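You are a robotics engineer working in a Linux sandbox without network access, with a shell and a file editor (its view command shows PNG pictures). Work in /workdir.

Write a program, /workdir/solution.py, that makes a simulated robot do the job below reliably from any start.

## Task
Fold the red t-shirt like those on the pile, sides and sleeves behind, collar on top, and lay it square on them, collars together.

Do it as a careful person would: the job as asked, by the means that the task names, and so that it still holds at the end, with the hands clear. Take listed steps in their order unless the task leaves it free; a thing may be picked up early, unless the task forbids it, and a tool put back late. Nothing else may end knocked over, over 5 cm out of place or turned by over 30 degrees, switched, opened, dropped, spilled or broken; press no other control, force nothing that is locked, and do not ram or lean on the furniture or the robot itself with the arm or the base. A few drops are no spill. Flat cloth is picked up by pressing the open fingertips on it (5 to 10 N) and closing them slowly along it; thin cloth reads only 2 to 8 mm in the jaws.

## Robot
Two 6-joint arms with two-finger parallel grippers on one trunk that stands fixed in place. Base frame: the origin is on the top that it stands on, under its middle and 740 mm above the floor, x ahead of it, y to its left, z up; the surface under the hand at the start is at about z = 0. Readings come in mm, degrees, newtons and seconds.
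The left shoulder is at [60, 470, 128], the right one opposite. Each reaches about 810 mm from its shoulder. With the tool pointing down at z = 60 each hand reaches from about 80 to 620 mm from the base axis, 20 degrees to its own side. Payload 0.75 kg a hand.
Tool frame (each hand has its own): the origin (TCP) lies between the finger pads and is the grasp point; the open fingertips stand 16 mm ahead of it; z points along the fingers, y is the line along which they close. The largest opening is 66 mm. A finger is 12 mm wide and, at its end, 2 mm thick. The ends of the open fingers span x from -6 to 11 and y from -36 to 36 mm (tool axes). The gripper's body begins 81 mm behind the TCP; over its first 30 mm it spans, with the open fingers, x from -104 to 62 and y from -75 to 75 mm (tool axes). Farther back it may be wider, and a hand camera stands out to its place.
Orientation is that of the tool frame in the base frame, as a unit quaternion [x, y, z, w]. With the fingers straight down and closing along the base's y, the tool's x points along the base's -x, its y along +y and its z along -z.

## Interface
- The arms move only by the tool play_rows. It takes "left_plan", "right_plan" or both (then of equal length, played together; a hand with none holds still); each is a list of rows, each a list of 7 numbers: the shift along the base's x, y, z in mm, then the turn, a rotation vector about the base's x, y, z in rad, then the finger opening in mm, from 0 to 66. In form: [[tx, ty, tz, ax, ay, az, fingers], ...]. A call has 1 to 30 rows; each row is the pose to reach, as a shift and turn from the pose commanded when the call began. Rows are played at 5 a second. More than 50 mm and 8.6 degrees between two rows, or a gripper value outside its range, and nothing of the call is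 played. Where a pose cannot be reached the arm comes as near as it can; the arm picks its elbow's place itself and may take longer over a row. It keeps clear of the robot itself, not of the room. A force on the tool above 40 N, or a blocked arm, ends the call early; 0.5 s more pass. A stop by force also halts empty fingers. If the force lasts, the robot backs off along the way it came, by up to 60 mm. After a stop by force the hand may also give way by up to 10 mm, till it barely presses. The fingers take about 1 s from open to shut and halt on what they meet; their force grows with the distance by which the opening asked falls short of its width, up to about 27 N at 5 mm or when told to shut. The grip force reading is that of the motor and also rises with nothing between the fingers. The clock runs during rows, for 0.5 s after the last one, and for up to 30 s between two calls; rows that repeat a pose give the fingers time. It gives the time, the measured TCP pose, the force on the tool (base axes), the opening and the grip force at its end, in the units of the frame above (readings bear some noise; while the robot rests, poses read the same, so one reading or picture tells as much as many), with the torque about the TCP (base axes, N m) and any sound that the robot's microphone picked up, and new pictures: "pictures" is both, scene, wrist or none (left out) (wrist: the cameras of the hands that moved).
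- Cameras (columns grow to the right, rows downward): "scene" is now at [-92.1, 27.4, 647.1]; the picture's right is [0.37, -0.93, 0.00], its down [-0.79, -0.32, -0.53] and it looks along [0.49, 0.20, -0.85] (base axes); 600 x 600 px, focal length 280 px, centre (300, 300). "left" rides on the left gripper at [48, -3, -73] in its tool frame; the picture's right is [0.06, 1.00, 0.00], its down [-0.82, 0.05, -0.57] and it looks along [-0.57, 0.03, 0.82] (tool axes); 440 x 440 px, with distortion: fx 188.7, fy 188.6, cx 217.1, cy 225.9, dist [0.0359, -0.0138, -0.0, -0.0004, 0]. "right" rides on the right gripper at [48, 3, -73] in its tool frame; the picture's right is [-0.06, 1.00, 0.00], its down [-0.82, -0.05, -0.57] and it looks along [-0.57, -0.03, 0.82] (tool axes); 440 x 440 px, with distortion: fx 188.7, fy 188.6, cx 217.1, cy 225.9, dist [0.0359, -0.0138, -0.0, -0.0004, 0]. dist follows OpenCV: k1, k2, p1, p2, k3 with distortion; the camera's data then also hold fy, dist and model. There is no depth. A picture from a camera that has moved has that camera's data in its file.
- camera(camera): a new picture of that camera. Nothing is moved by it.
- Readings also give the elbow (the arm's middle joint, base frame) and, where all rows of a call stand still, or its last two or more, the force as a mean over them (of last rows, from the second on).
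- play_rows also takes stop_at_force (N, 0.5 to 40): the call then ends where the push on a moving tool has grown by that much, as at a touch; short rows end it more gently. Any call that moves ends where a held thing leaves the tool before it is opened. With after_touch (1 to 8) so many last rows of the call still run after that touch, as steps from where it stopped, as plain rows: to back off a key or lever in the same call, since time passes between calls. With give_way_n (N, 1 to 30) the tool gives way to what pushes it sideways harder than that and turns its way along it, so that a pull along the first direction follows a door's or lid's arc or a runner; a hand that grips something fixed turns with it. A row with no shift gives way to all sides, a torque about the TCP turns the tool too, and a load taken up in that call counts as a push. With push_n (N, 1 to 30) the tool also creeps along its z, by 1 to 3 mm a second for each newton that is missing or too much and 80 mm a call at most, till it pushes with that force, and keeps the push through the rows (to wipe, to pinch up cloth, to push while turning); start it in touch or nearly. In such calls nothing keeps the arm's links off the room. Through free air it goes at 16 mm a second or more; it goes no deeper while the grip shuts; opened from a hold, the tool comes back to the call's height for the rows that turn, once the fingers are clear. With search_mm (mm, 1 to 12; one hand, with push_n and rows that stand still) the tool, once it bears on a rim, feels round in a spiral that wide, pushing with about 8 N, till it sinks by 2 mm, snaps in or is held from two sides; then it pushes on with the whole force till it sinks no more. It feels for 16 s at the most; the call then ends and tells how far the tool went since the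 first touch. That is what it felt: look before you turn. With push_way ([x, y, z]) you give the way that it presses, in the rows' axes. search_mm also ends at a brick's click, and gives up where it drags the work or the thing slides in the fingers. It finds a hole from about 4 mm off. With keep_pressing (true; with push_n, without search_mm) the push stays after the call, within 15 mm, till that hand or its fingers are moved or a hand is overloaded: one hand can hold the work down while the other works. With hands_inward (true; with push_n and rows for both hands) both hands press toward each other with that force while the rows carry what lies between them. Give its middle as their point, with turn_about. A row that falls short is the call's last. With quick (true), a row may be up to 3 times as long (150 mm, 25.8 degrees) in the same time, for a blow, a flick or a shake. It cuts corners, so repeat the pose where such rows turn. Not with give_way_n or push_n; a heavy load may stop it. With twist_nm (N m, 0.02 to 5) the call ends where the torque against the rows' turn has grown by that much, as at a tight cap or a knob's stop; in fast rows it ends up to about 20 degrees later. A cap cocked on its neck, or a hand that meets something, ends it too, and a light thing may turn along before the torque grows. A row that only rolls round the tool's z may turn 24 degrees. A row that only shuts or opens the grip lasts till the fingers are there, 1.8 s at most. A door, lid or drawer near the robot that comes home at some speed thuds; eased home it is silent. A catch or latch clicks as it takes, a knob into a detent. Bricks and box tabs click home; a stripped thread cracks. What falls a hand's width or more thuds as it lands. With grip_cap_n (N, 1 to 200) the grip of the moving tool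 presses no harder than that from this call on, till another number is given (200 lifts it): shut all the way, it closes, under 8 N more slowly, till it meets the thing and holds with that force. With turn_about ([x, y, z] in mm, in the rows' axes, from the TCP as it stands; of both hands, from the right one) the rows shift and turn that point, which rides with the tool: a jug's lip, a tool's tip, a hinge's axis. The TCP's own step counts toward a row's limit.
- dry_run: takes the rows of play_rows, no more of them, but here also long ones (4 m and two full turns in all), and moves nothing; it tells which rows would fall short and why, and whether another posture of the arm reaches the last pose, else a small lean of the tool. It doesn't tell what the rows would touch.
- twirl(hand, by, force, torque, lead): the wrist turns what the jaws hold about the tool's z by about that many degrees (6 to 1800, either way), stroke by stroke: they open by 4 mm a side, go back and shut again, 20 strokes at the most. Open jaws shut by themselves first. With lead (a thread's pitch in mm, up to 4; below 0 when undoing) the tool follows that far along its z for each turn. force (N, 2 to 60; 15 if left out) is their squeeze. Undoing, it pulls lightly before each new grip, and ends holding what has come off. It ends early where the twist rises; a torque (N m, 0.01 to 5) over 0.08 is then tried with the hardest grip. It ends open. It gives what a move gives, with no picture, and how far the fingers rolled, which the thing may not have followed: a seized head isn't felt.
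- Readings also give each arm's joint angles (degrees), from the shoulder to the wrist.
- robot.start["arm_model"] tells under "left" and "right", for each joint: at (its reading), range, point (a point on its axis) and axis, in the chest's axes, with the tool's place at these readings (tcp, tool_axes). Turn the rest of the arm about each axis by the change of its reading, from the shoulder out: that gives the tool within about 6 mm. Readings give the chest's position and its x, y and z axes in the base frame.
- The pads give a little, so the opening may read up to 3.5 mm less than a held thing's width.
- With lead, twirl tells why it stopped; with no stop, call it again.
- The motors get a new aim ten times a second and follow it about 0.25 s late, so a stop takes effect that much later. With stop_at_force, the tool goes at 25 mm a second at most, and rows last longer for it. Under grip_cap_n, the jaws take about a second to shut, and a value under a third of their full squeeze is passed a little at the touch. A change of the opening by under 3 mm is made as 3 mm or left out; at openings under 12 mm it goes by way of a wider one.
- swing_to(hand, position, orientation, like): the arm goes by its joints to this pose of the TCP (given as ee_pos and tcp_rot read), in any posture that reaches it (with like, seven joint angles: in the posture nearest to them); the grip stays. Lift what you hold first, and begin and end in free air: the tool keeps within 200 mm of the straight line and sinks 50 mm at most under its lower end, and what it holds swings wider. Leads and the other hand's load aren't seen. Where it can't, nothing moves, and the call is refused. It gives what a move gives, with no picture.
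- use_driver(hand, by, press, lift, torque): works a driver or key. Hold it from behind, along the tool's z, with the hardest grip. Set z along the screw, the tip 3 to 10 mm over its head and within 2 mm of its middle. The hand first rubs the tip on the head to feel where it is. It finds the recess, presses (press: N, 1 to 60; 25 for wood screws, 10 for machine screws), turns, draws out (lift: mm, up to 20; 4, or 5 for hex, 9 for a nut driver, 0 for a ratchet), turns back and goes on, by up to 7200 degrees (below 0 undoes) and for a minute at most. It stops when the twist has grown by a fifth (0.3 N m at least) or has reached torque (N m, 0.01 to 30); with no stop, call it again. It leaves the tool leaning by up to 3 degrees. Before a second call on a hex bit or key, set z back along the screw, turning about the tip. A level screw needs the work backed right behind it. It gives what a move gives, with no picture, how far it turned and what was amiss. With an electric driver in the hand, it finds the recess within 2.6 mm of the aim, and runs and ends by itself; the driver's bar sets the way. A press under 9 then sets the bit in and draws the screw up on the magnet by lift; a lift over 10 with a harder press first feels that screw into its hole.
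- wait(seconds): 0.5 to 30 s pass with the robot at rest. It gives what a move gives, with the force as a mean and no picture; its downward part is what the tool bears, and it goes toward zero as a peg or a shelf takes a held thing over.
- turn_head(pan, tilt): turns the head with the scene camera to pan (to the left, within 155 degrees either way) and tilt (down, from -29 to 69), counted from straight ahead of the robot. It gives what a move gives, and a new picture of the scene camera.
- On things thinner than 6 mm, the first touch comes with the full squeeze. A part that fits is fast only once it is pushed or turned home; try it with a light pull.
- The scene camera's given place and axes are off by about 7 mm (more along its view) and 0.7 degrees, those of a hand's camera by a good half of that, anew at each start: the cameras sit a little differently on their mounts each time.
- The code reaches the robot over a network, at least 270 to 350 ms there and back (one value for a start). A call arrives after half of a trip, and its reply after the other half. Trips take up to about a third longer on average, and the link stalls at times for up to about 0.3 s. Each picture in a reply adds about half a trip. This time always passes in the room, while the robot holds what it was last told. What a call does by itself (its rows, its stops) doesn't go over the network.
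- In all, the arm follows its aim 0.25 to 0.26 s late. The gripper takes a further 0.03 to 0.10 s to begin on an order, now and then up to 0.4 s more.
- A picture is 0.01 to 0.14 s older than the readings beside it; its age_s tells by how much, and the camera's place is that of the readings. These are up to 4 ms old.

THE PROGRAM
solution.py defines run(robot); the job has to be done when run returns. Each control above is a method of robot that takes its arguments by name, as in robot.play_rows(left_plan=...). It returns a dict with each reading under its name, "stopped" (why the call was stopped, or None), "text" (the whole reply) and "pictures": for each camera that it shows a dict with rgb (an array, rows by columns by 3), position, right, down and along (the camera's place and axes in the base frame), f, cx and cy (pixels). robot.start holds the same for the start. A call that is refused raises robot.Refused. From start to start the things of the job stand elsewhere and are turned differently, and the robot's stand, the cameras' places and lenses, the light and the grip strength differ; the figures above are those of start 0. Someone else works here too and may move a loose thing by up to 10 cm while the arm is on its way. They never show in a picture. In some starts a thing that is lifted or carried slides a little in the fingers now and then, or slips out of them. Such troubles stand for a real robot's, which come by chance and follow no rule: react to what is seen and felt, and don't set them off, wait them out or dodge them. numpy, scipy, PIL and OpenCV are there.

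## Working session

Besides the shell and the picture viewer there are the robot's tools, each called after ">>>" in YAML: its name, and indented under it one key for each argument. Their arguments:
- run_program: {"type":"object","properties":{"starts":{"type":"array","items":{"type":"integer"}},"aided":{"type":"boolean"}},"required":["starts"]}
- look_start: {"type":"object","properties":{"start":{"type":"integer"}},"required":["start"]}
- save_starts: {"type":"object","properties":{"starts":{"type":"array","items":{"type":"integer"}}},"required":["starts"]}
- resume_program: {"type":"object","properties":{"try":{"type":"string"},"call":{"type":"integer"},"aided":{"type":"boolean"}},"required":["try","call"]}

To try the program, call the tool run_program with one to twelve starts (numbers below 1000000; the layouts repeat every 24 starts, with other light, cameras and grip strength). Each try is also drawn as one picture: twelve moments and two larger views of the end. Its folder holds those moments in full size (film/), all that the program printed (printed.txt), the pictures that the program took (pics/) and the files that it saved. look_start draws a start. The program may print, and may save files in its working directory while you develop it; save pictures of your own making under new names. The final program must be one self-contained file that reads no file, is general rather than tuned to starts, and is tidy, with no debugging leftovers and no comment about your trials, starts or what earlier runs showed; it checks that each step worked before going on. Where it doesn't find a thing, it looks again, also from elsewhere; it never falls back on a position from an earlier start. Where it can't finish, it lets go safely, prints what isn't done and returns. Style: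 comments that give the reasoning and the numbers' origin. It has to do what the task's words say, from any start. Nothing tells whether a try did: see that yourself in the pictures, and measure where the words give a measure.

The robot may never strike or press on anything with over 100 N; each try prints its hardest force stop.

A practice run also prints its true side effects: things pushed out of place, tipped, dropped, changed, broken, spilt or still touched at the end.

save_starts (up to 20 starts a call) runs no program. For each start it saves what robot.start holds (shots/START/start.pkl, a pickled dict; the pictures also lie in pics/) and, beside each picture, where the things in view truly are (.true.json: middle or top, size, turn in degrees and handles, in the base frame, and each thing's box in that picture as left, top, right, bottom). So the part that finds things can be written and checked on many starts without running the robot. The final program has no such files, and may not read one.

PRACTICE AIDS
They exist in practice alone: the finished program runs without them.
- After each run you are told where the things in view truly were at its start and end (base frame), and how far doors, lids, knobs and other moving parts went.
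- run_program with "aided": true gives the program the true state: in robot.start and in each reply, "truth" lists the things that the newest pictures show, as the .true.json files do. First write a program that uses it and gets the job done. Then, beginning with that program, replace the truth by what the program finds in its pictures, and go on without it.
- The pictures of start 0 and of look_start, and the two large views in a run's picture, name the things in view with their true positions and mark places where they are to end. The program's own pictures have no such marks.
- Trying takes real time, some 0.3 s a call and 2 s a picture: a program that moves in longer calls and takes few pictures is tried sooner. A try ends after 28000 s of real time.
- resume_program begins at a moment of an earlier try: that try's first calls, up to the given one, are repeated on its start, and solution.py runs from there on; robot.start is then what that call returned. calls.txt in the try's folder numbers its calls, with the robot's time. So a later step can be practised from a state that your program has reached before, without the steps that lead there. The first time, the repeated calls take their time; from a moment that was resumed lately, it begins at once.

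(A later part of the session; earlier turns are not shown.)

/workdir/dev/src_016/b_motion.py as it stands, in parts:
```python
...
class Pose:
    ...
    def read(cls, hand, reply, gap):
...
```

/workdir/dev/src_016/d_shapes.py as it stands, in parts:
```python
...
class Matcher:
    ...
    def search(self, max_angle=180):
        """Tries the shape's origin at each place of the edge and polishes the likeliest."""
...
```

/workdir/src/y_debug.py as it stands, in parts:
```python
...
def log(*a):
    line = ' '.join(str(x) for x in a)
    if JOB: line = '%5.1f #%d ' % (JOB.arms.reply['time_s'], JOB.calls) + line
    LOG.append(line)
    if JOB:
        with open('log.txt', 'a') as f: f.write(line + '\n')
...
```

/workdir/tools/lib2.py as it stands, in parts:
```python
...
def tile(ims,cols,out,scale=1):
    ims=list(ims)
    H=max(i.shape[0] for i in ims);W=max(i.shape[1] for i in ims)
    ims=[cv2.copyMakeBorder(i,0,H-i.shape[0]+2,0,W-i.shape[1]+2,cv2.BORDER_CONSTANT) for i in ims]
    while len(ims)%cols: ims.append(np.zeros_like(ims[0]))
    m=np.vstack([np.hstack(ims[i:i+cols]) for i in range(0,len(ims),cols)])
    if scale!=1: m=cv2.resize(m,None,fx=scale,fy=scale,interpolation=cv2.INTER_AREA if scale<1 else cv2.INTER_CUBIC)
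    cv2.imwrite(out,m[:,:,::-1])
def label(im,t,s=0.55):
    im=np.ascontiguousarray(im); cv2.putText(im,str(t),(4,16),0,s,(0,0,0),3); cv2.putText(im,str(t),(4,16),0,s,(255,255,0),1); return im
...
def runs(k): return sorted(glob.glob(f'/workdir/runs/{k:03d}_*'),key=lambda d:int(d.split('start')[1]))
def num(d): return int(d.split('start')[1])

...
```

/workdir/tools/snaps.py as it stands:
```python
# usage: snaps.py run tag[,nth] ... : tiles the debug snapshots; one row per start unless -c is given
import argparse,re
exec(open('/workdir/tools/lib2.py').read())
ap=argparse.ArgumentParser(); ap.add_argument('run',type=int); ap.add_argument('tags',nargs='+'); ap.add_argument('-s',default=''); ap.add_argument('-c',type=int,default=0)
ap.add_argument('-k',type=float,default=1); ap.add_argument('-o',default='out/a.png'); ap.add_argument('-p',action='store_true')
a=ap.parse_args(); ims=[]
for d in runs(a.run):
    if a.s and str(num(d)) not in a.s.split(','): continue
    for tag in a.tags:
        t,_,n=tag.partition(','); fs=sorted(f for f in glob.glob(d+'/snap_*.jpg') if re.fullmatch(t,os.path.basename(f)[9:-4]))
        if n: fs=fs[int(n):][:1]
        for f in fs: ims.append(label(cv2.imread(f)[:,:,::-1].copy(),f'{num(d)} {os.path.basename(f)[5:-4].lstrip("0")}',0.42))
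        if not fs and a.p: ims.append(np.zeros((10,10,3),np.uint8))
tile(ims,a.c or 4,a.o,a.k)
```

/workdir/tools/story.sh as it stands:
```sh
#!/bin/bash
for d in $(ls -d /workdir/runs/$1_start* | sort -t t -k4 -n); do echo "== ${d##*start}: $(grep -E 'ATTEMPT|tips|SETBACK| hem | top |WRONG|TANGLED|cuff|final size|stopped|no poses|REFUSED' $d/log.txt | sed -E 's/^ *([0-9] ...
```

View /workdir/out/a.png

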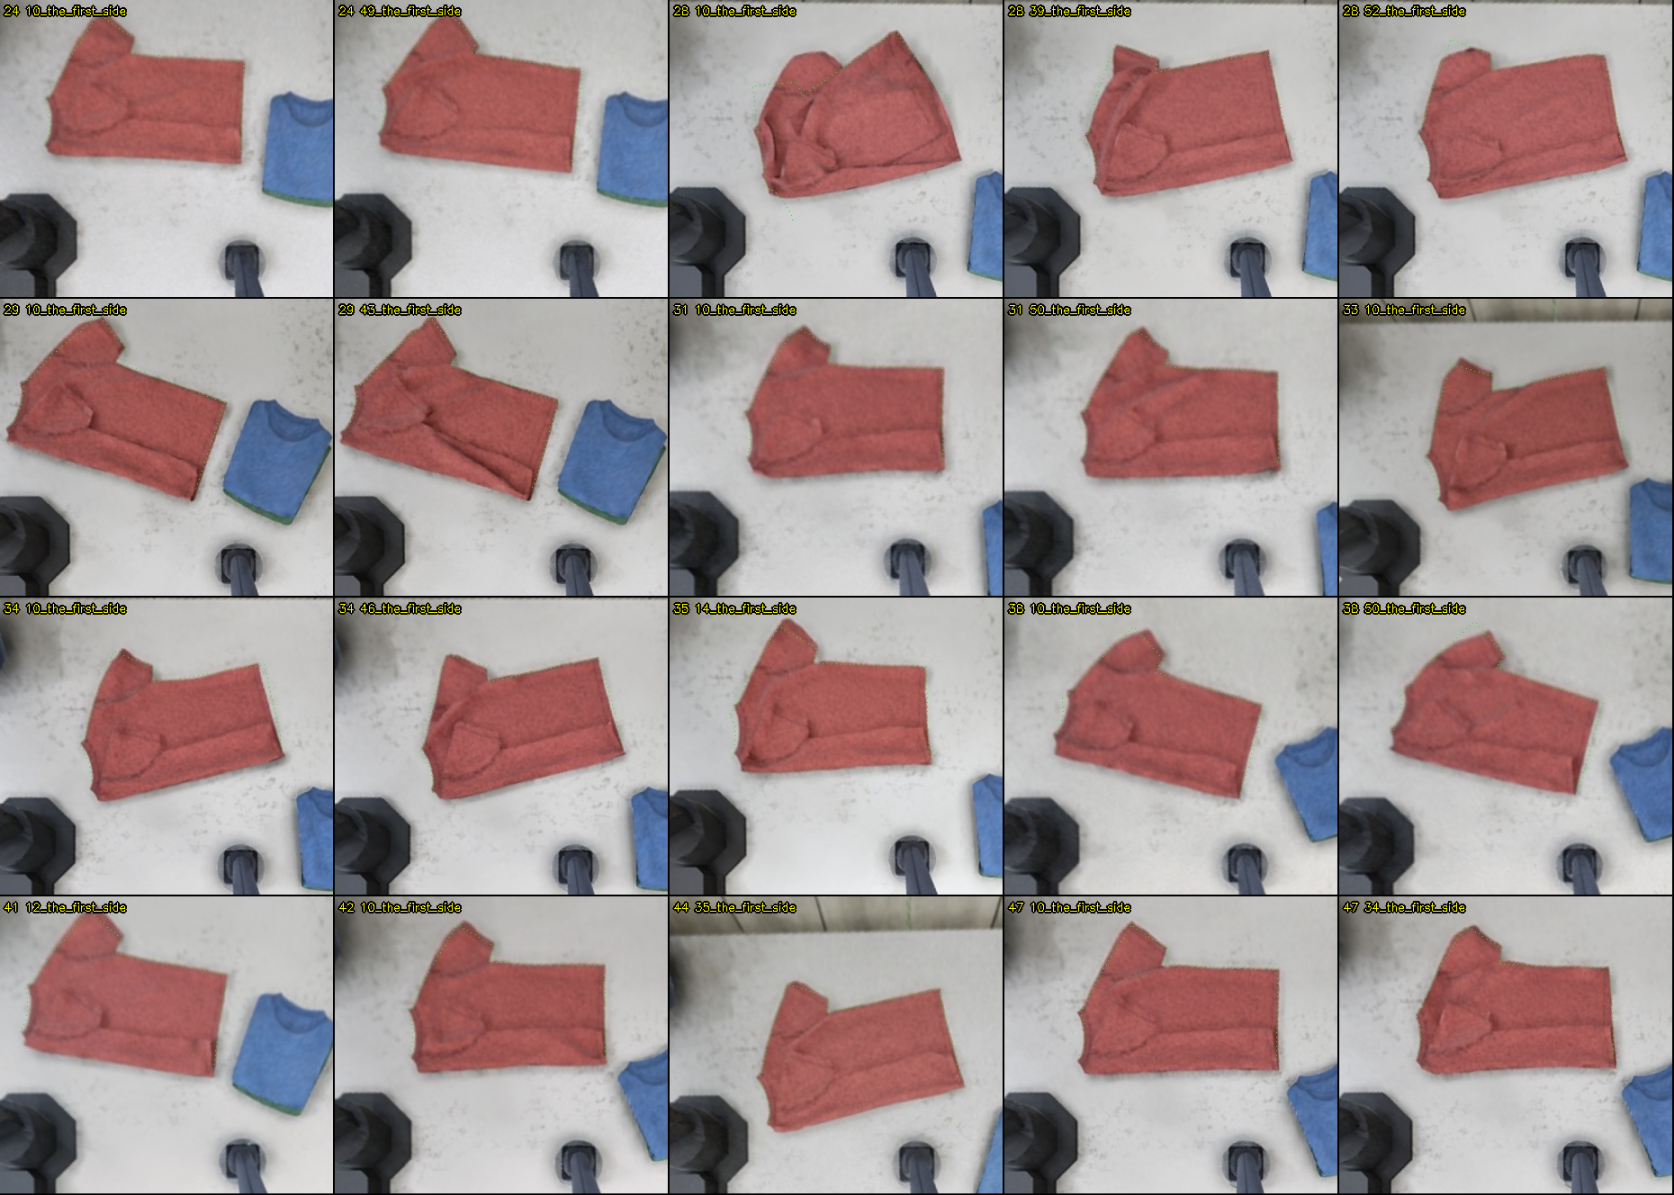

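```bash
cd /workdir; cat tools/finals.py; python3 tools/finals.py 15; python3 tools/finals.py 16; grep -h "TRUTH" runs/016_start24/log.txt | head -4 | cut -c1-900
```

```text
# usage: finals.py RUN : the true corners and neck of each final in the pile's true frame (down, across)
import re,sys,glob,json,numpy as np,math
def way(a): return np.array([math.cos(math.radians(a)),math.sin(math.radians(a))])
for d in sorted(glob.glob('/workdir/runs/%03d_start*'%int(sys.argv[1])),key=lambda d:int(d.split('start')[1])):
    red=None
    for l in open(d+'/log.txt'):
        if 'placed' in l: placed=l
        if 'final size' in l: print('       ',l[l.find('final'):].strip())
        if 'TRUTH' not in l: continue
        t=json.loads(l[l.find('{'):])
        if t['name'].startswith('red'): red=t
        elif 'blue' in t['name'] and red:
            a=t['yaw']-90; ax=np.array([way(a),way(a+90)]); loc=lambda p:((np.array(p)[...,:2]-t['centre'][:2])@ax.T).round().astype(int)
            c=loc(red['corners']); c=c[np.lexsort((c[:,1],c[:,0]>0))]
            print(d.split('start')[1].rjust(4),l.split()[0],'corners',c.tolist(),'centre',loc(red['centre']),'neck',loc(red['neck']),'top',red['top_z'],'pile',t['centre'][:2],round(a)%360); red=None
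   3 172.3 corners [[-96, -96], [-104, 70], [110, -69], [85, 86]] centre [ 8 -1] neck [-102  -38] top 84.0 pile [182.0, -163.0] 178
        final size [-8. -5.] turn 5 off [[10.0, -5.0, 1.0, -14.0], [-8.0, -14.0, 10.0, 4.0]] proud [4. 1. 3. 7.]
   6 163.3 corners [[-107, -97], [-99, 85], [104, -84], [110, 66]] centre [ 7 -6] neck [-109  -19] top 82.0 pile [212.0, -131.0] 202
        final size [ 2. -3.] turn 5 off [[10.0, -6.0, 10.0, -6.0], [-12.0, -16.0, 7.0, 4.0]] proud [ 5. 11.  2.  3.]
   8 235.9 corners [[-107, -91], [-106, 85], [99, -76], [93, 80]] centre [ 3 -2] neck [-114  -16] top 80.0 pile [134.0, -191.0] 199
        final size [ 5. 11.] turn -1 off [[-11.0, -7.0, -6.0, -2.0], [-0.0, 11.0, -5.0, 6.0]] proud [7. 2. 2. 2.]
  12 355.2 corners [[-128, -88], [-121, 67], [107, -82], [99, 75]] centre [  5 -10] neck [-117  -42] top 79.0 pile [58.0, -218.0] 190
        final size [13.  0.] turn 0 off [[-14.0, -14.0, -2.0, -1.0], [-9.0, -9.0, -9.0, -9.0]] proud [1. 4. 1. 2.]
  15 203.6 corners [[-88, -93], [-84, 93], [110, -84], [107, 76]] centre [16 -5] neck [-96 -16] top 77.0 pile [213.0, -150.0] 189
        final size [-7. -2.] turn 0 off [[10.0, 10.0, 3.0, 3.0], [-3.0, -5.0, -4.0, -6.0]] proud [ 5.  2.  1. 10.]
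  16 208.1 corners [[-122, -56], [-98, 91], [105, -84], [98, 62]] centre [11 -6] neck [-109   -7] top 80.0 pile [107.0, -203.0] 152
        final size [ -6. -15.] turn 3 off [[6.0, -3.0, -1.0, -10.0], [-1.0, -17.0, 10.0, -5.0]] proud [ 6.  2.  3. 13.]
  19 177.6 corners [[-114, -72], [-81, 93], [111, -86], [115, 60]] centre [20 -6] neck [-94 -21] top 80.0 pile [63.0, -192.0] 162
        final size [-12.  11.] turn -5 off [[7.0, 25.0, -6.0, 12.0], [0.0, 10.0, -19.0, -9.0]] proud [8. 9. 4. 1.]
  22 170.2 corners [[-109, -96], [-124, 100], [97, -65], [85, 85]] centre [-6 10] neck [-120  -18] top 78.0 pile [93.0, -181.0] 176
        final size [125.  -8.] turn 7 off [[1.0, -21.0, 123.0, 102.0], [2.0, -8.0, 46.0, 36.0]] proud [   6.    5. -125.   11.]
  25 332.2 corners [[-75, -90], [-74, 96], [99, -87], [114, 60]] centre [18 -2] neck [-83  -8] top 83.0 pile [118.0, -197.0] 191
        final size [-17.  -5.] turn -6 off [[10.0, 27.0, -8.0, 9.0], [13.0, 7.0, -7.0, -12.0]] proud [ 1. 13.  2.  5.]
  24 175.8 corners [[-112, -101], [-110, 91], [107, -89], [95, 75]] centre [ 3 -8] neck [-120   -7] top 77.0 pile [255.0, -141.0] 171
        final size [3. 3.] turn 2 off [[-2.0, -8.0, 1.0, -6.0], [-12.0, -9.0, -4.0, -1.0]] proud [1. 2. 3. 9.]
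  29 174.4 corners [[-109, -97], [-112, 89], [111, -80], [112, 65]] centre [ 9 -5] neck [-119   -8] top 78.0 pile [234.0, -85.0] 156
        final size [8. 1.] turn 2 off [[-3.0, -10.0, 5.0, -2.0], [-6.0, -5.0, 2.0, 3.0]] proud [2. 2. 5. 8.]
  31 166.8 corners [[-86, -102], [-106, 91], [117, -71], [98, 76]] centre [14  1] neck [-105  -18] top 82.0 pile [26.0, -252.0] 184
        final size [6. 8.] turn 7 off [[10.0, -14.0, 15.0, -9.0], [-13.0, -6.0, 16.0, 22.0]] proud [2. 4. 3. 6.]
  33 169.8 corners [[-107, -102], [-117, 85], [104, -76], [84, 73]] centre [ 0 -2] neck [-119  -23] top 78.0 pile [86.0, -187.0] 177
        final size [-10. -12.] turn 7 off [[8.0, -11.0, -3.0, -23.0], [-8.0, -21.0, 17.0, 3.0]] proud [ 4.  1.  2. 12.]
  34 168.0 corners [[-108, -101], [-112, 101], [109, -83], [85, 87]] centre [1 1] neck [-120  -26] top 80.0 pile [70.0, -214.0] 182
        final size [5. 6.] turn 6 off [[-2.0, -21.0, 2.0, -17.0], [-11.0, -6.0, 12.0, 17.0]] proud [ 4.  3.  2. 10.]
  35 205.0 corners [[-114, -77], [-113, 101], [104, -84], [88, 79]] centre [-4  2] neck [-123   -9] top 75.0 pile [78.0, -225.0] 183
        final size [4. 2.] turn 0 off [[-14.0, -15.0, -10.0, -11.0], [5.0, 7.0, 6.0, 8.0]] proud [5. 2. 3. 5.]
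  38 173.3 corners [[-132, -60], [-102, 112], [96, -78], [105, 71]] centre [1 2] neck [-120    5] top 81.0 pile [185.0, -183.0] 203
        final size [-0. -2.] turn -5 off [[-18.0, -1.0, -19.0, -2.0], [9.0, 6.0, -11.0, -14.0]] proud [ 3. 14.  0.  6.]
  41 190.1 corners [[-97, -112], [-122, 92], [110, -80], [87, 88]] centre [ 4 -2] neck [-120  -26] top 78.0 pile [242.0, -93.0] 157
        final size [-6.  5.] turn 6 off [[8.0, -12.0, 1.0, -19.0], [-14.0, -10.0, 9.0, 13.0]] proud [1. 3. 1. 7.]
  42 168.9 corners [[-113, -87], [-95, 98], [93, -77], [100, 65]] centre [5 1] neck [-118   -1] top 82.0 pile [138.0, -198.0] 202
        final size [ 1. -8.] turn 0 off [[-7.0, -8.0, -7.0, -8.0], [8.0, -0.0, 9.0, 1.0]] proud [ 4.  7.  4. 13.]
  44 386.2 corners [[-90, -76], [-98, 105], [107, -68], [102, 95]] centre [11 12] neck [-106   13] top 79.0 pile [0.0, -233.0] 161
        final size [ 5. 12.] turn 2 off [[-4.0, -11.0, 1.0, -5.0], [6.0, 18.0, 13.0, 25.0]] proud [3. 3. 1. 8.]
175.8 #54 TRUTH {"name": "red t-shirt", "centre": [253.0, -133.0, 55.0], "corners": [[381.0, -59.0, 49.0], [163.0, -36.0, 55.0], [149.0, -200.0, 66.0], [349.0, -248.0, 30.0]], "top_z": 77.0, "own_corners": [[326.0, -76.0, 52.0], [313.0, -190.0, 48.0], [312.0, -104.0, 59.0], [317.0, -177.0, 44.0]], "lies_open": 0.3, "neck": [375.0, -153.0, 32.0]}
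175.8 #54 TRUTH {"name": "folded blue t-shirt", "centre": [255.0, -141.0, 31.0], "size": [189.0, 229.0, 21.0], "yaw": -99.0, "tilt": 0, "foot_top_z": [21.0, 42.0]}
175.8 #54 TRUTH {"name": "folded green t-shirt", "centre": [252.0, -154.0, 10.0], "size": [189.0, 229.0, 21.0], "yaw": -101.0, "tilt": 0, "foot_top_z": [-2.0, 22.0]}
```

```bash
cd /workdir; grep -v TRUTH runs/016_start47/log.txt | cut -c1-230 | sed -n '18,200p' | grep -v -E "seen real|trailed|tips" | cut -c1-200
```

```text
 70.8 #18 pinched real 1246 l [466. 171.   3.] F[ 6. -5.  9.] w4.0/9.8
 75.1 #19 hung 381 real 1316 l [541. 318. 371.] F[12. -4.  6.] w3.6/8.9 r [538. -63. 386.] F[-11.  -8.  -9.] w3.3/7.1 [[525, -93, 168], [548, -77, 330], [558, 265, 232], [526, 231, 52]] [527.0, 334.0,
 81.4 #21 laid 387 real 1410 l [217. 333.  16.] F[ 1. -1.  5.] w3.6/8.5 r [223. -53.  22.] F[1. 2. 5.] w3.3/6.9 [[428, -73, 2], [293, -60, 17], [355, 283, 19], [524, 255, 5]] [285.0, 354.0, 7.0] 30.0
 85.6 #23 see the first side [293. 375.] -91 from [292. 371.] -92 3.1 [[-85.0, -80.0, -74.0, -68.0, -68.0], [195.0, 227.0, 159.0, 155.0, 155.0]] [[2.0, 13.0, 7.0], [445.0, 442.0, 440.0]]
 89.3 #24 pinch right [422. -47.] closing -1 yaw 89 [0. 0.] guess [-13.  -1.] shift [-11.  -9.]
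 93.5 #25 pinched real 1474 r [420. -46.  -2.] F[0. 2. 8.] w3.0/28.7
 93.5 #26 pinch left [516. 252.] closing -1 yaw -91 [0. 0.] guess [-13.  -5.] shift [ -7. -13.]
102.0 #27 pinched real 1616 l [522. 249.   2.] F[ 6. -1.  9.] w4.3/6.9
106.6 #29 flap real 1672 l [291. 257.  34.] F[ 1. -1.  5.] w4.0/6.6 r [310. -45.  23.] F[ 2.  8. -1.] w3.0/28.8 [[304, -72, 23], [294, -61, 17], [372, 272, 15], [288, 267, 30]] [308.0, 346.0, 2.0] 55.
110.7 #31 see the second side [309. 364.] -92 from [306. 375.] -91 2.5 [[-83.0, -80.0, -77.0, -76.0, -76.0], [88.0, 85.0, 82.0, 79.0, 73.0]] [[2.0, 12.0, 8.0], [437.0, 433.0, 437.0]]
125.0 #35 slid real 1816 l [120.  87.   4.] F[ 0. 10.  8.] w0.0/22.7 r [418. -12.  -2.] F[-2. -0.  9.] w0.0/23.2 [[498, 12, 15], [484, -2, 16], [172, 152, 15], [163, 43, 33]] [85.0, 106.0, 2.0] 33.0
129.4 #37 see the second side [ 77. 115.] -16 from [81. 93.] -12 2.5 [[-84.0, -80.0, -77.0, -75.0, -75.0], [83.0, 83.0, 80.0, 78.0, 73.0]] [[-1.0, 9.0, 5.0], [444.0, 438.0, 451.0]]
129.4 #37 see the second side [ 77. 115.] -16 from [81. 93.] -12 2.5 [[-84.0, -80.0, -77.0, -75.0, -75.0], [83.0, 83.0, 80.0, 78.0, 73.0]] [[-1.0, 9.0, 5.0], [444.0, 438.0, 451.0]]
133.4 #38 pinch left [513.  51.] closing -16 yaw 74 [  2. -15.] guess [-12.  -6.] shift [ -8. -10.]
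137.5 #39 pinched real 1894 l [515.  48.   5.] F[ 1. -2. 10.] w3.3/28.9
137.5 #40 pinch right [482. -58.] closing -16 yaw 74 [ 6. 20.] guess [-11.  -9.] shift [  1. -17.]
142.4 #41 pinched real 1959 r [491. -63.  -1.] F[ 2.  0. 10.] w1.7/29.1
149.2 #43 SETBACK in step the cloth slipped out
153.1 #45 see the second side [ 92. 115.] -16 from [ 77. 115.] -16 6.9 [[-84.0, -80.0, -78.0, nan, nan], [86.0, 86.0, 73.0, nan, nan]] [[4.0, 12.0, 7.0], [242.0, 234.0, 231.0]]
153.1 #45 SETBACK the second side did not come out right
156.9 #47 ATTEMPT 1 {'spot': [95, 15], 'back': 0, 'drag': 14}
156.9 #47 top [285. 163.] -115 -1 7.1
160.8 #48 pinch left [296.  -7.] closing 128 yaw -142 [0. 0.] guess [-10.  -9.] shift [-18. -23.]
169.1 #49 pinched real 2294 l [294. -10.   8.] F[ 1. -3. 10.] w7.9/11.5
186.2 #54 pinch left [315. 621.] closing -110 yaw -20 [0. 0.] guess [ -7. -13.] shift [-27. -45.]
190.6 #55 pinched real 2602 l [313. 613.   7.] F[ 1. -0. 10.] w1.3/29.2
208.1 #60 pinch left [191. 288.] closing 94 yaw -176 [0. 0.] guess [-14. -19.] shift [ -4. -21.]
212.8 #61 pinched real 2836 l [197. 286.   5.] F[1. 1. 9.] w4.3/29.0
224.9 #64 pinch right [342. 119.] closing 119 yaw 38 [16. 13.] guess [-12.  -3.] shift [-12.  -3.]
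228.9 #65 pinched real 3058 r [341. 125.   3.] F[ 5. 15. 10.] w4.3/29.1
236.1 #67 away 435 real 3158 l [460. 347.  79.] F[-9.  1. -0.] w3.6/28.7 r [457. -84.  88.] F[-13. -11.  -4.] w4.3/28.7 [[217, 290, 2], [196, -26, 4], [454, -103, 99], [457, 338, 73]] [430.0, 93.0, 14
236.1 #67 hem [202. 132.] -2 1.8
240.5 #69 pinch right [217.  58.] closing 88 yaw -2 [0. 0.] guess [-10.   2.] shift [-4. 10.]
245.0 #70 pinched real 3275 r [219.  65.  -5.] F[1. 4. 9.] w4.0/28.5
252.6 #72 toward 425 real 3377 l [206. 351.  54.] F[ 4. -5.  2.] w4.0/28.7 r [214. -85.  92.] F[1. 5. 3.] w3.0/28.7 [[224, 38, 2], [186, -90, 33], [501, 40, 12], [204, 342, 48]] [390.0, 265.0, 2.0] 10
252.6 #72 top [402. 281.] -130 1 1.8
257.8 #74 pinch left [438. 185.] closing 128 yaw -142 [0. 0.] guess [-10. -11.] shift [ -6. -15.]
266.0 #75 pinched real 3546 l [443. 180.   2.] F[ 5. -4. 10.] w4.0/10.7
270.3 #76 hung 382 real 3606 l [538. 317. 370.] F[ 3. -1. -4.] w3.6/9.8 r [540. -66. 382.] F[-11.  -7.  -8.] w3.0/28.4 [[509, -86, 174], [556, -91, 317], [550, 251, 236], [511, 213, 57]] [531.0, 322.0
276.2 #78 laid 387 real 3683 l [217. 333.  18.] F[ 0. -2.  5.] w3.6/10.1 r [223. -54.  21.] F[1. 0. 3.] w3.0/29.0 [[425, -64, 2], [300, -66, 15], [352, 285, 15], [503, 239, 1]] [283.0, 345.0, 12.0] 30
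280.6 #80 see the first side [289. 372.] -90 from [292. 371.] -92 2.9 [[-83.0, -73.0, -69.0, -64.0, -66.0], [194.0, 228.0, 164.0, 157.0, 155.0]] [[11.0, 12.0, 11.0], [445.0, 441.0, 435.0]]
284.3 #81 pinch right [426. -47.] closing 0 yaw 90 [0. 0.] guess [ -6. -10.] shift [-14. -12.]
288.5 #82 pinched real 3751 r [421. -47.  -3.] F[5. 6. 9.] w2.6/28.9
288.5 #83 pinch left [515. 253.] closing 0 yaw -90 [0. 0.] guess [ -9. -12.] shift [-13. -16.]
297.1 #84 pinched real 3890 l [512. 248.   2.] F[-5.  2. 10.] w4.3/9.6
301.6 #86 flap real 3962 l [289. 253.  34.] F[ 1. -1.  4.] w4.0/8.7 r [318. -47.  21.] F[ 3. 10. -2.] w2.3/28.8 [[315, -62, 21], [310, -62, 17], [360, 280, 14], [288, 241, 32]] [294.0, 346.0, 2.0] 54.
305.5 #88 see the second side [298. 364.] -90 from [302. 372.] -90 4.1 [[-87.0, -79.0, -76.0, -72.0, -75.0], [98.0, 96.0, 89.0, 81.0, 70.0]] [[5.0, 11.0, 12.0], [442.0, 436.0, 433.0]]
318.6 #92 slid real 4099 l [176.  93.   7.] F[-0.  9.  9.] w0.0/22.2 r [414. -11.  -1.] F[-12. -12.   8.] w0.0/22.5 [[483, 18, 24], [482, 6, 16], [155, 138, 13], [174, 51, 20]] [77.0, 88.0, 2.0] 32.0
322.5 #94 see the second side [ 72. 104.] -14 from [81. 93.] -12 3.4 [[-92.0, -81.0, -76.0, -74.0, -72.0], [90.0, 86.0, 82.0, 77.0, 72.0]] [[-2.0, 8.0, 16.0], [444.0, 435.0, 441.0]]
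322.5 #94 see the second side [ 72. 104.] -14 from [81. 93.] -12 3.4 [[-92.0, -81.0, -76.0, -74.0, -72.0], [90.0, 86.0, 82.0, 77.0, 72.0]] [[-2.0, 8.0, 16.0], [444.0, 435.0, 441.0]]
326.1 #95 pinch left [503.  54.] closing -14 yaw 76 [ -5. -20.] guess [-11. -11.] shift [ -5. -11.]
330.2 #96 pinched real 4164 l [509.  50.   4.] F[-4.  2.  7.] w1.7/29.4
330.2 #97 pinch right [477. -53.] closing -14 yaw 76 [ 5. 20.] guess [ -7. -14.] shift [ -1. -24.]
335.2 #98 pinched real 4231 r [490. -65.  -1.] F[ 0. -3. 11.] w0.0/22.5
338.7 #100 pinch right [472. -52.] closing -14 yaw 76 [ 5. 20.] guess [ -6. -16.] shift [  2. -22.]
343.1 #101 pinched real 4354 r [485. -60.  -1.] F[ 1. -3. 13.] w0.0/23.0
346.5 #103 pinch right [467. -50.] closing -14 yaw 76 [ 5. 20.] guess [ -4. -17.] shift [  2. -23.]
350.9 #104 pinched real 4450 r [481. -59.  -1.] F[ 3. -1. 15.] w0.0/23.3
350.9 #104 SETBACK in step the fingers shut on nothing
356.3 #106 see the second side [ 82. 104.] -14 from [ 72. 104.] -14 4.0 [[-87.0, -79.0, -77.0, -75.0, -73.0], [93.0, 90.0, 85.0, 81.0, 73.0]] [[3.0, 10.0, 20.0], [444.0, 436.0, 428.0]]
359.8 #107 pinch left [509.  51.] closing -14 yaw 70 [  1. -15.] guess [ -9. -10.] shift [ -5. -10.]
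364.6 #108 pinched real 4556 l [516.  48.   5.] F[ 5. -4. 11.] w1.7/29.1
364.6 #109 pinch right [481. -57.] closing -14 yaw 76 [ 5. 20.] guess [ -3. -19.] shift [ -3. -21.]
369.4 #110 pinched real 4621 r [489. -63.  -1.] F[ 1. -1. 11.] w0.0/22.2
373.1 #112 pinch right [476. -56.] closing -14 yaw 76 [ 5. 20.] guess [ -3. -19.] shift [ -1. -23.]
377.5 #113 pinched real 4723 r [485. -63.  -1.] F[-4. -6. 11.] w0.0/20.4
381.2 #115 pinch right [472. -54.] closing -14 yaw 76 [ 5. 20.] guess [ -3. -19.] shift [ -1. -21.]
389.4 #116 pinched real 4908 r [481. -60.  -1.] F[-3. -6. 13.] w0.3/0.1
389.4 #116 SETBACK in step the fingers shut on nothing
393.9 #118 see the second side [ 89. 102.] -14 from [ 82. 104.] -14 4.2 [[-86.0, -79.0, -78.0, -78.0, -74.0], [94.0, 91.0, 85.0, 80.0, 74.0]] [[4.0, 11.0, 18.0], [444.0, 435.0, 426.0]]
397.2 #119 pinch left [515.  54.] closing -14 yaw 76 [  2. -15.] guess [ -7. -10.] shift [ -3. -10.]
401.6 #120 pinched real 5013 l [522.  51.   5.] F[ 2. -2.  9.] w2.0/28.9
```

```bash
cd /workdir; ls runs/016_start47/ | grep snap | sed -n '12,60p' | tr '\n' ' '; cat > /tmp/v.py <<'E'
exec(open('/workdir/tools/lib2.py').read())
ims=[]
fs=sorted(glob.glob('runs/016_start47/snap_*pinch*.jpg'))
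for f in fs:
    n=int(os.path.basename(f)[5:8])
    if n in (16,17,40,41,42,43,44,47,48):
        ims.append(label(cv2.resize(cv2.imread(f)[:,:,::-1],None,fx=2,fy=2,interpolation=cv2.INTER_CUBIC),f[22:-4],0.45))
tile(ims,5,'out/a.png')
E
python3 /tmp/v.py; grep -n -A6 -E "^--- (42|43|98|101) " runs/016_start47/texts.txt | cut -c1-400
```

```text
snap_012_pinchl.jpg snap_013_the_second_side.jpg snap_014_the_second_side.jpg snap_015_the_second_side.jpg snap_016_pinchl.jpg snap_017_pinchr.jpg snap_018_the_second_side.jpg snap_019_top.jpg snap_020_corner.jpg snap_021_pinchl.jpg snap_022_trail.jpg snap_023_trail.jpg snap_024_pinchl.jpg snap_025_trail.jpg snap_026_trail.jpg snap_027_pinchl.jpg snap_028_trail.jpg snap_029_pinchr.jpg snap_030_hem.jpg snap_031_pinchr.jpg snap_032_top.jpg snap_033_pinchl.jpg snap_034_the_first_side.jpg snap_035_pinchr.jpg snap_036_pinchl.jpg snap_037_the_second_side.jpg snap_038_the_second_side.jpg snap_039_the_second_side.jpg snap_040_pinchl.jpg snap_041_pinchr.jpg snap_042_pinchr.jpg snap_043_pinchr.jpg snap_044_the_second_side.jpg snap_045_pinchl.jpg snap_046_pinchr.jpg snap_047_pinchr.jpg snap_048_pinchr.jpg snap_049_the_second_side.jpg snap_050_pinchl.jpg 103:--- 42 play_rows
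104-left joints allow a turn about the tool's z of: [330.0, -10.0]
105-right joints allow a turn about the tool's z of: [130.0, -80.0]
106:--- 43 play_rows
107-left joints allow a turn about the tool's z of: [260.0, -80.0]
108-right joints allow a turn about the tool's z of: [180.0, -160.0]
109---- 44 play_rows
110-left joints allow a turn about the tool's z of: [280.0, -70.0]
111-right joints allow a turn about the tool's z of: [180.0, -160.0]
112---- 45 play_rows
--
242:--- 98 play_rows
243-right joints allow a turn about the tool's z of: [220.0, -120.0]
244---- 99 play_rows
245-right joints allow a turn about the tool's z of: [220.0, -120.0]
246---- 100 play_rows
247-right joints allow a turn about the tool's z of: [210.0, -130.0]
248:--- 101 play_rows
249-right joints allow a turn about the tool's z of: [220.0, -120.0]
250---- 102 play_rows
251-right joints allow a turn about the tool's z of: [220.0, -120.0]
252---- 103 play_rows
253-right joints allow a turn about the tool's z of: [210.0, -130.0]
254---- 104 play_rows
```

View /workdir/out/a.png

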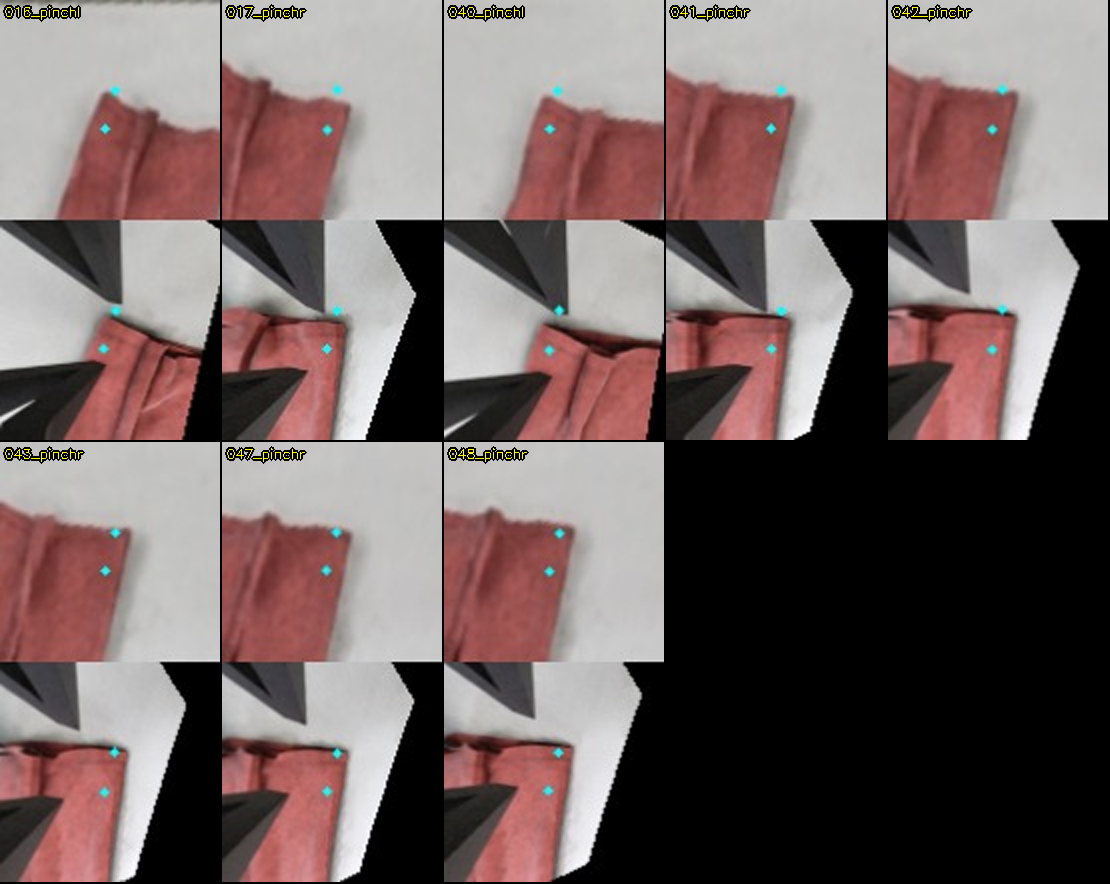

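```bash
cd /workdir; cat > tools/pincherr.py <<'E'
# usage: pincherr.py RUN.. : reached minus aimed position of the end pinches, in the strip's frame (down, across)
import re,sys,glob,numpy as np,math
def way(a): return np.array([math.cos(math.radians(a)),math.sin(math.radians(a))])
rows={}
for k in sys.argv[1:]:
  for d in sorted(glob.glob('/workdir/runs/%03d_start*'%int(k)),key=lambda d:int(d.split('start')[1])):
    L=open(d+'/log.txt').read().split('\n'); stage='spread'
    for a,b in zip(L,L[1:]):
        m=re.search(r' see (.*?) \[',a)
        if m: stage=m[1]
        if 'ATTEMPT' in a: stage='spread'
        m=re.search(r'pinch (\w+) \[(.*?)\] closing (\S+) yaw (\S+) \[(.*?)\] guess \[(.*?)\] shift \[(.*?)\]',a)
        n=re.search(r'pinched real \d+ \w \[(.*?)\] F\[(.*?)\] w(\S+)/',b)
        if m and n:
            f=lambda s:np.array(s.split(),float)
            err=f(n[1])[:2]-f(m[2]); c=float(m[3])
            rows.setdefault((stage,m[1]),[]).append((k,d.split('start')[1],err@way(c),err@way(c+90),*(f(m[7])-f(m[6])),float(n[3]),f(m[5])@way(c+90),f(m[5])@way(c),f(n[1])[2]))
for key,r in rows.items():
    A=np.array([x[2:] for x in r]); print(key,len(r),'mean',A.mean(0).round(1),'sd',A.std(0).round(1))
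    if key[0] in('the second side',):
        print('   ',' '.join('%s:(%d,%d|%d,%d|%.1f|%d)'%(x[1],*x[2:8]) for x in r))
E
python3 tools/pincherr.py 15 16
```

```text
('spread', 'left') 171 mean [ 0.4  0.9 -1.9 -2.   3.5  0.6 -2.1  8.9] sd [ 3.5  4.5  7.1  9.7  1.2 11.   7.4 15.6]
('spread', 'right') 187 mean [ 4.  -1.4  0.  -0.4  3.7 -7.4  1.4  2.9] sd [ 4.   4.2  5.9  4.7  0.9 11.8  3.4  4.3]
('the first side', 'right') 31 mean [-3.1  3.2 -4.2 -2.1  3.   3.6  0.4  2.1] sd [3.4 2.7 5.3 4.  0.5 5.6 1.7 2.9]
('the first side', 'left') 32 mean [ 1.5 -2.1  0.  -2.6  3.4  2.3  3.6  2.4] sd [ 3.   3.6  8.   4.8  1.1 10.2  4.8  2.1]
('the second side', 'left') 27 mean [  4.9  -0.3   5.7   3.9   2.5 -14.1   3.3   5.8] sd [3.4 3.1 4.3 5.8 0.6 9.3 3.9 4.3]
    3:(5,0|8,8|2.5|-21) 3:(4,-1|2,4|3.2|-20) 6:(6,5|14,12|2.0|0) 8:(6,0|6,2|2.9|-13) 11:(1,-3|8,0|3.7|-35) 12:(-4,10|0,22|2.3|0) 15:(6,1|10,12|3.2|0) 16:(5,-2|8,-2|2.2|-19) 19:(0,-5|2,6|2.7|-20) 22:(5,-2|4,-2|2.3|-13) 25:(9,2|8,2|3.1|0) 24:(0,-1|-4,6|2.5|-27) 29:(3,1|8,4|2.9|0) 29:(4,2|6,2|2.9|-6) 31:(-1,-5|4,4|2.8|-28) 33:(9,2|16,0|1.7|0) 34:(6,-1|6,-2|1.8|-13) 34:(7,0|6,2|2.1|-13) 35:(5,0|0,14|3.2|-21) 38:(8,-1|12,4|2.1|-13) 41:(4,0|0,8|2.6|-21) 42:(5,-1|6,4|2.8|-13) 44:(9,0|6,-2|1.8|-12) 47:(2,-2|4,-4|3.3|-13) 47:(6,-2|6,0|1.7|-20) 47:(7,-1|4,0|1.7|-14) 47:(7,-1|4,0|2.0|-14)
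('the second side', 'right') 29 mean [ 5.6  2.8 11.6 -5.1  2.5 23.6  0.1  4.6] sd [4.9 4.7 6.1 3.4 1.4 5.7 0.6 4.6]
    3:(4,6|16,-4|2.7|14) 6:(0,1|8,-14|2.5|28) 8:(4,3|14,-4|2.9|21) 11:(6,3|22,-6|3.8|21) 12:(7,10|18,0|2.3|34) 15:(-1,7|10,-2|3.8|27) 16:(0,5|16,-8|3.5|14) 19:(-2,0|6,-8|2.2|35) 22:(7,2|16,-8|3.0|20) 25:(8,7|18,-2|3.1|28) 24:(3,4|12,-4|2.5|13) 29:(4,5|16,0|2.7|28) 29:(3,6|12,0|2.0|20) 31:(6,4|18,-2|3.2|35) 33:(2,5|12,-6|4.0|28) 34:(0,5|12,-8|4.7|27) 34:(1,7|8,-4|3.6|21) 35:(8,5|24,0|4.0|21) 38:(0,4|2,-8|3.8|27) 41:(4,3|16,-10|1.9|21) 42:(6,3|16,-6|3.2|28) 44:(0,4|8,-6|4.2|21) 47:(10,-2|12,-8|1.7|20) 47:(15,-8|6,-10|0.0|20) 47:(14,-4|8,-6|0.0|20) 47:(15,-5|6,-6|0.0|20) 47:(9,-3|0,-2|0.0|20) 47:(10,-4|2,-4|0.0|20) 47:(10,-3|2,-2|0.3|20)
('the half fold', 'left') 24 mean [  1.4  -1.8   1.4   0.1   5.2 -17.3  -0.1  10.2] sd [ 4.3  6.6  7.5  8.8  1.7 11.3  0.6  4. ]
('the half fold', 'right') 25 mean [-0.7  3.1  0.3 -2.   4.4 24.1 -0.1 10. ] sd [ 8.5  3.9 12.6  4.5  2.  10.2  0.5  5.4]
```

```bash
cd /workdir; python3 tools/snaps.py 16 final,0 wrist,0 -c 6 -k 0.75 >/dev/null; cat > /tmp/v.py <<'E'
exec(open('/workdir/tools/lib2.py').read())
ims=[]
for d in runs(16):
    fs=sorted(glob.glob(d+'/snap_*_final.jpg')); ws=sorted(glob.glob(d+'/snap_*_wrist.jpg')); ls=sorted(glob.glob(d+'/snap_*_rawlifted.jpg'))
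    if fs:
        ims.append(label(cv2.resize(cv2.imread(fs[0])[:,:,::-1],(320,320),interpolation=cv2.INTER_CUBIC),num(d)))
tile(ims,5,'out/a.png')
ims=[]
for d in runs(16):
    ls=sorted(glob.glob(d+'/snap_*_rawlifted.jpg'))
    if ls: ims.append(label(cv2.imread(ls[0])[:,:,::-1],num(d)))
tile(ims,5,'out/b.png',0.8)
E
python3 /tmp/v.py
```

```text
(no output)
```

View /workdir/out/a.png

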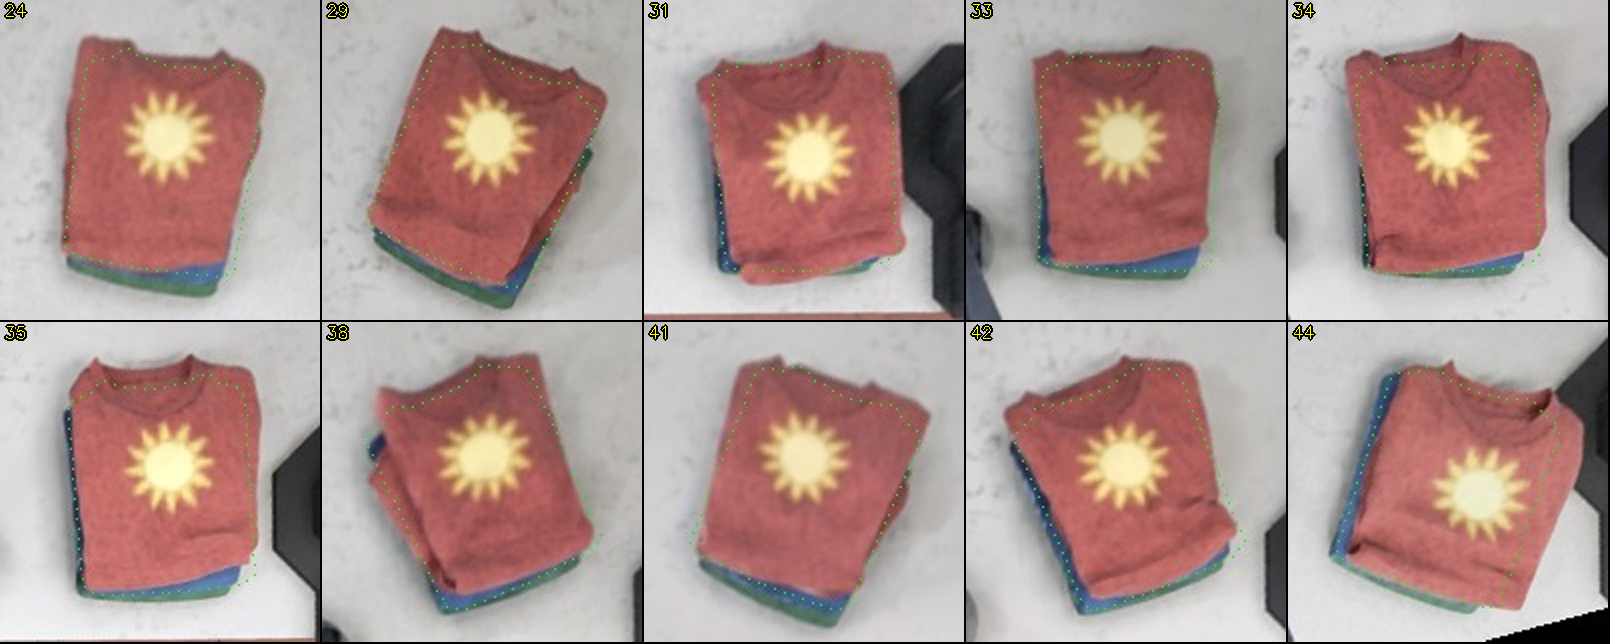

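View /workdir/out/b.png

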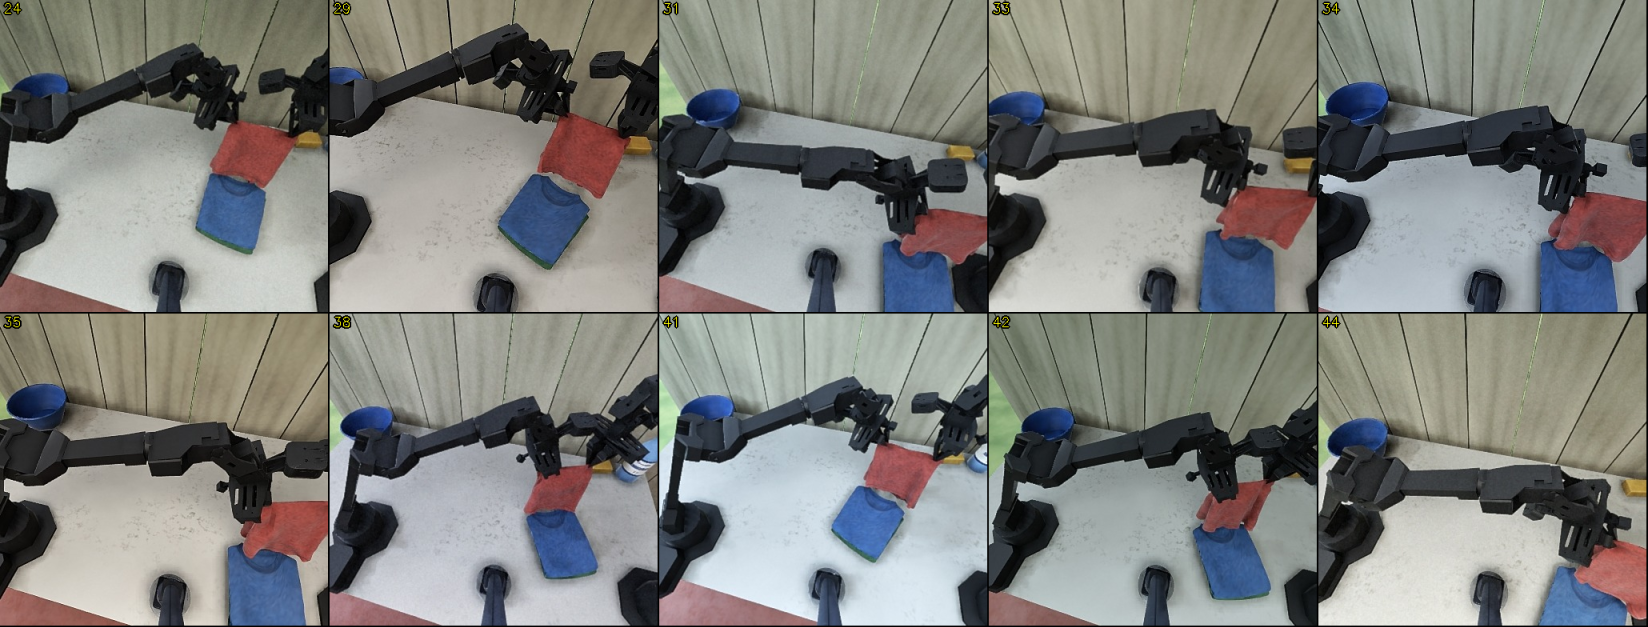

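```bash
cd /workdir; for k in 015 016; do for d in $(ls -d runs/${k}_start* | sort -t t -k3 -n); do grep -A1 -m1 " placed " $d/log.txt | sed -E 's/\[\[.*//; s/array//g; s/real [0-9]+//; s/^ *[0-9.]+ #[0-9]+ //' | tr '\n' ' ' | sed "s/^/${d##*start} /"; echo; done; done | grep placed; python3 - <<'E'
exec(open('/workdir/tools/lib2.py').read())
ims=[]
for d in runs(16):
    ws=sorted(glob.glob(d+'/snap_*_wrist.jpg'))
    if ws: ims.append(label(cv2.imread(ws[0])[:,:,::-1],num(d)))
tile(ims,5,'/workdir/out/a.png',0.75)
E
```

```text
3 placed 182 193  l [  98. -102.   59.] F[ 2. 13.  2.] w4.9/33.1 r [  93. -226.   60.] F[-1.  3.  6.] w4.7/33.4  leans [([ 16., -22.]), ([36., 25.])] 
6 placed 186 195  l [109. -85.  60.] F[ 0. -0.  5.] w2.8/27.7 r [ 138. -199.   62.] F[-1.  2.  6.] w3.5/27.8  leans [([ 21., -18.]), ([27., 32.])] 
8 placed 188 195  l [  38. -162.   58.] F[0. 0. 5.] w3.1/25.2 r [  80. -275.   63.] F[-1.  1.  5.] w4.9/24.6  leans [([ -2., -18.]), ([32., 17.])] 
12 placed 182 193  l [ -51. -178.   65.] F[1. 5. 5.] w5.3/25.3 r [ -31. -293.   61.] F[2. 2. 4.] w4.8/25.3  leans [([-23., -21.]), ([35.,  6.])] 
15 placed 180 192  l [ 103. -108.   59.] F[-0. -4.  6.] w6.4/26.1 r [ 128. -238.   59.] F[-1.  1.  5.] w4.2/25.6  leans [([ 21., -17.]), ([31., 30.])] 
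16 placed 181 192  l [ 62. -83.  70.] F[-1. 16. -2.] w3.6/32.9 r [  -1. -199.   59.] F[ 4. -7.  2.] w5.0/32.8  leans [([ -0., -11.]), ([36., -7.])] 
19 placed 180 191  l [ -2. -99.  63.] F[0. 3. 3.] w7.6/8.8 r [ -42. -227.   59.] F[ 6. -5.  2.] w2.1/32.7  leans [([-9., -7.]), ([35., -6.])] 
22 placed 190 196  l [   3. -103.   58.] F[ 0. -2.  4.] w2.5/32.8 r [   2. -221.   61.] F[ 2. -2.  3.] w5.3/32.9  leans [([ -4., -11.]), ([36.,  9.])] 
25 placed 173 188  l [  14. -160.   66.] F[0. 1. 7.] w6.1/31.2 r [  36. -276.   62.] F[-2.  1.  5.] w5.1/30.9  leans [([ -6., -17.]), ([33., 12.])] 
24 placed 188 196  l [179. -54.  65.] F[-1. 11. -2.] w4.2/22.2 r [ 162. -179.   56.] F[ 1. -7.  0.] w5.5/21.9  leans [([ 19., -17.]), ([37., 11.])] 28 
29 placed 202 203  l [168.  25.  70.] F[ 0. -2.  5.] w4.3/33.1 r [119. -84.  55.] F[-0.  9. -1.] w3.8/33.4  leans [([ 17., -31.]), ([27., 10.])] 29 
31 placed 188 195  l [ -54. -189.   64.] F[ 2. 12.  4.] w5.2/33.0 r [ -50. -303.   60.] F[ 6. -2.  1.] w5.6/33.2  leans [([-30., -28.]), ([35.,  1.])] 38 
33 placed 188 196  l [  -6. -117.   64.] F[ 0. 14.  4.] w4.2/32.2 r [  -9. -237.   61.] F[ 4. -3.  2.] w5.0/31.8  leans [([-12., -13.]), ([35.,  6.])] 27 
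34 placed 192 198  l [ -31. -142.   61.] F[ 3. 20. -1.] w5.2/32.6 r [ -24. -270.   60.] F[2. 1. 3.] w2.9/32.3  leans [([-17., -14.]), ([35.,  1.])] 29 
35 placed 184 193  l [   2. -162.   65.] F[2. 8. 6.] w4.0/32.8 r [  11. -286.   60.] F[ 4. -4.  2.] w4.4/33.2  leans [([-11., -15.]), ([35.,  2.])] 21 
38 placed 188 194  l [  76. -152.   62.] F[ 2. -2.  6.] w5.2/32.4 r [ 123. -255.   62.] F[-3. 10.  5.] w4.5/33.1  leans [([ 12., -20.]), ([27., 13.])] 22 
41 placed 194 198  l [179.  13.  68.] F[-1.  4.  1.] w5.5/32.6 r [ 133. -107.   61.] F[0. 3. 5.] w3.6/33.1  leans [([ 19., -26.]), ([36.,  8.])] 29 
42 placed 188 195  l [  35. -175.   62.] F[  1. -11.   9.] w4.6/32.0 r [  76. -279.   62.] F[-1.  0.  5.] w4.2/31.8  leans [([ -1., -30.]), ([13.,  6.])] 26 
44 placed 182 193  l [ -58. -146.   63.] F[ 0. -4.  4.] w5.8/33.4 r [-105. -280.   59.] F[ 7. -3.  2.] w5.9/33.2  leans [([-32., -11.]), ([ 34., -12.])] 57 
```

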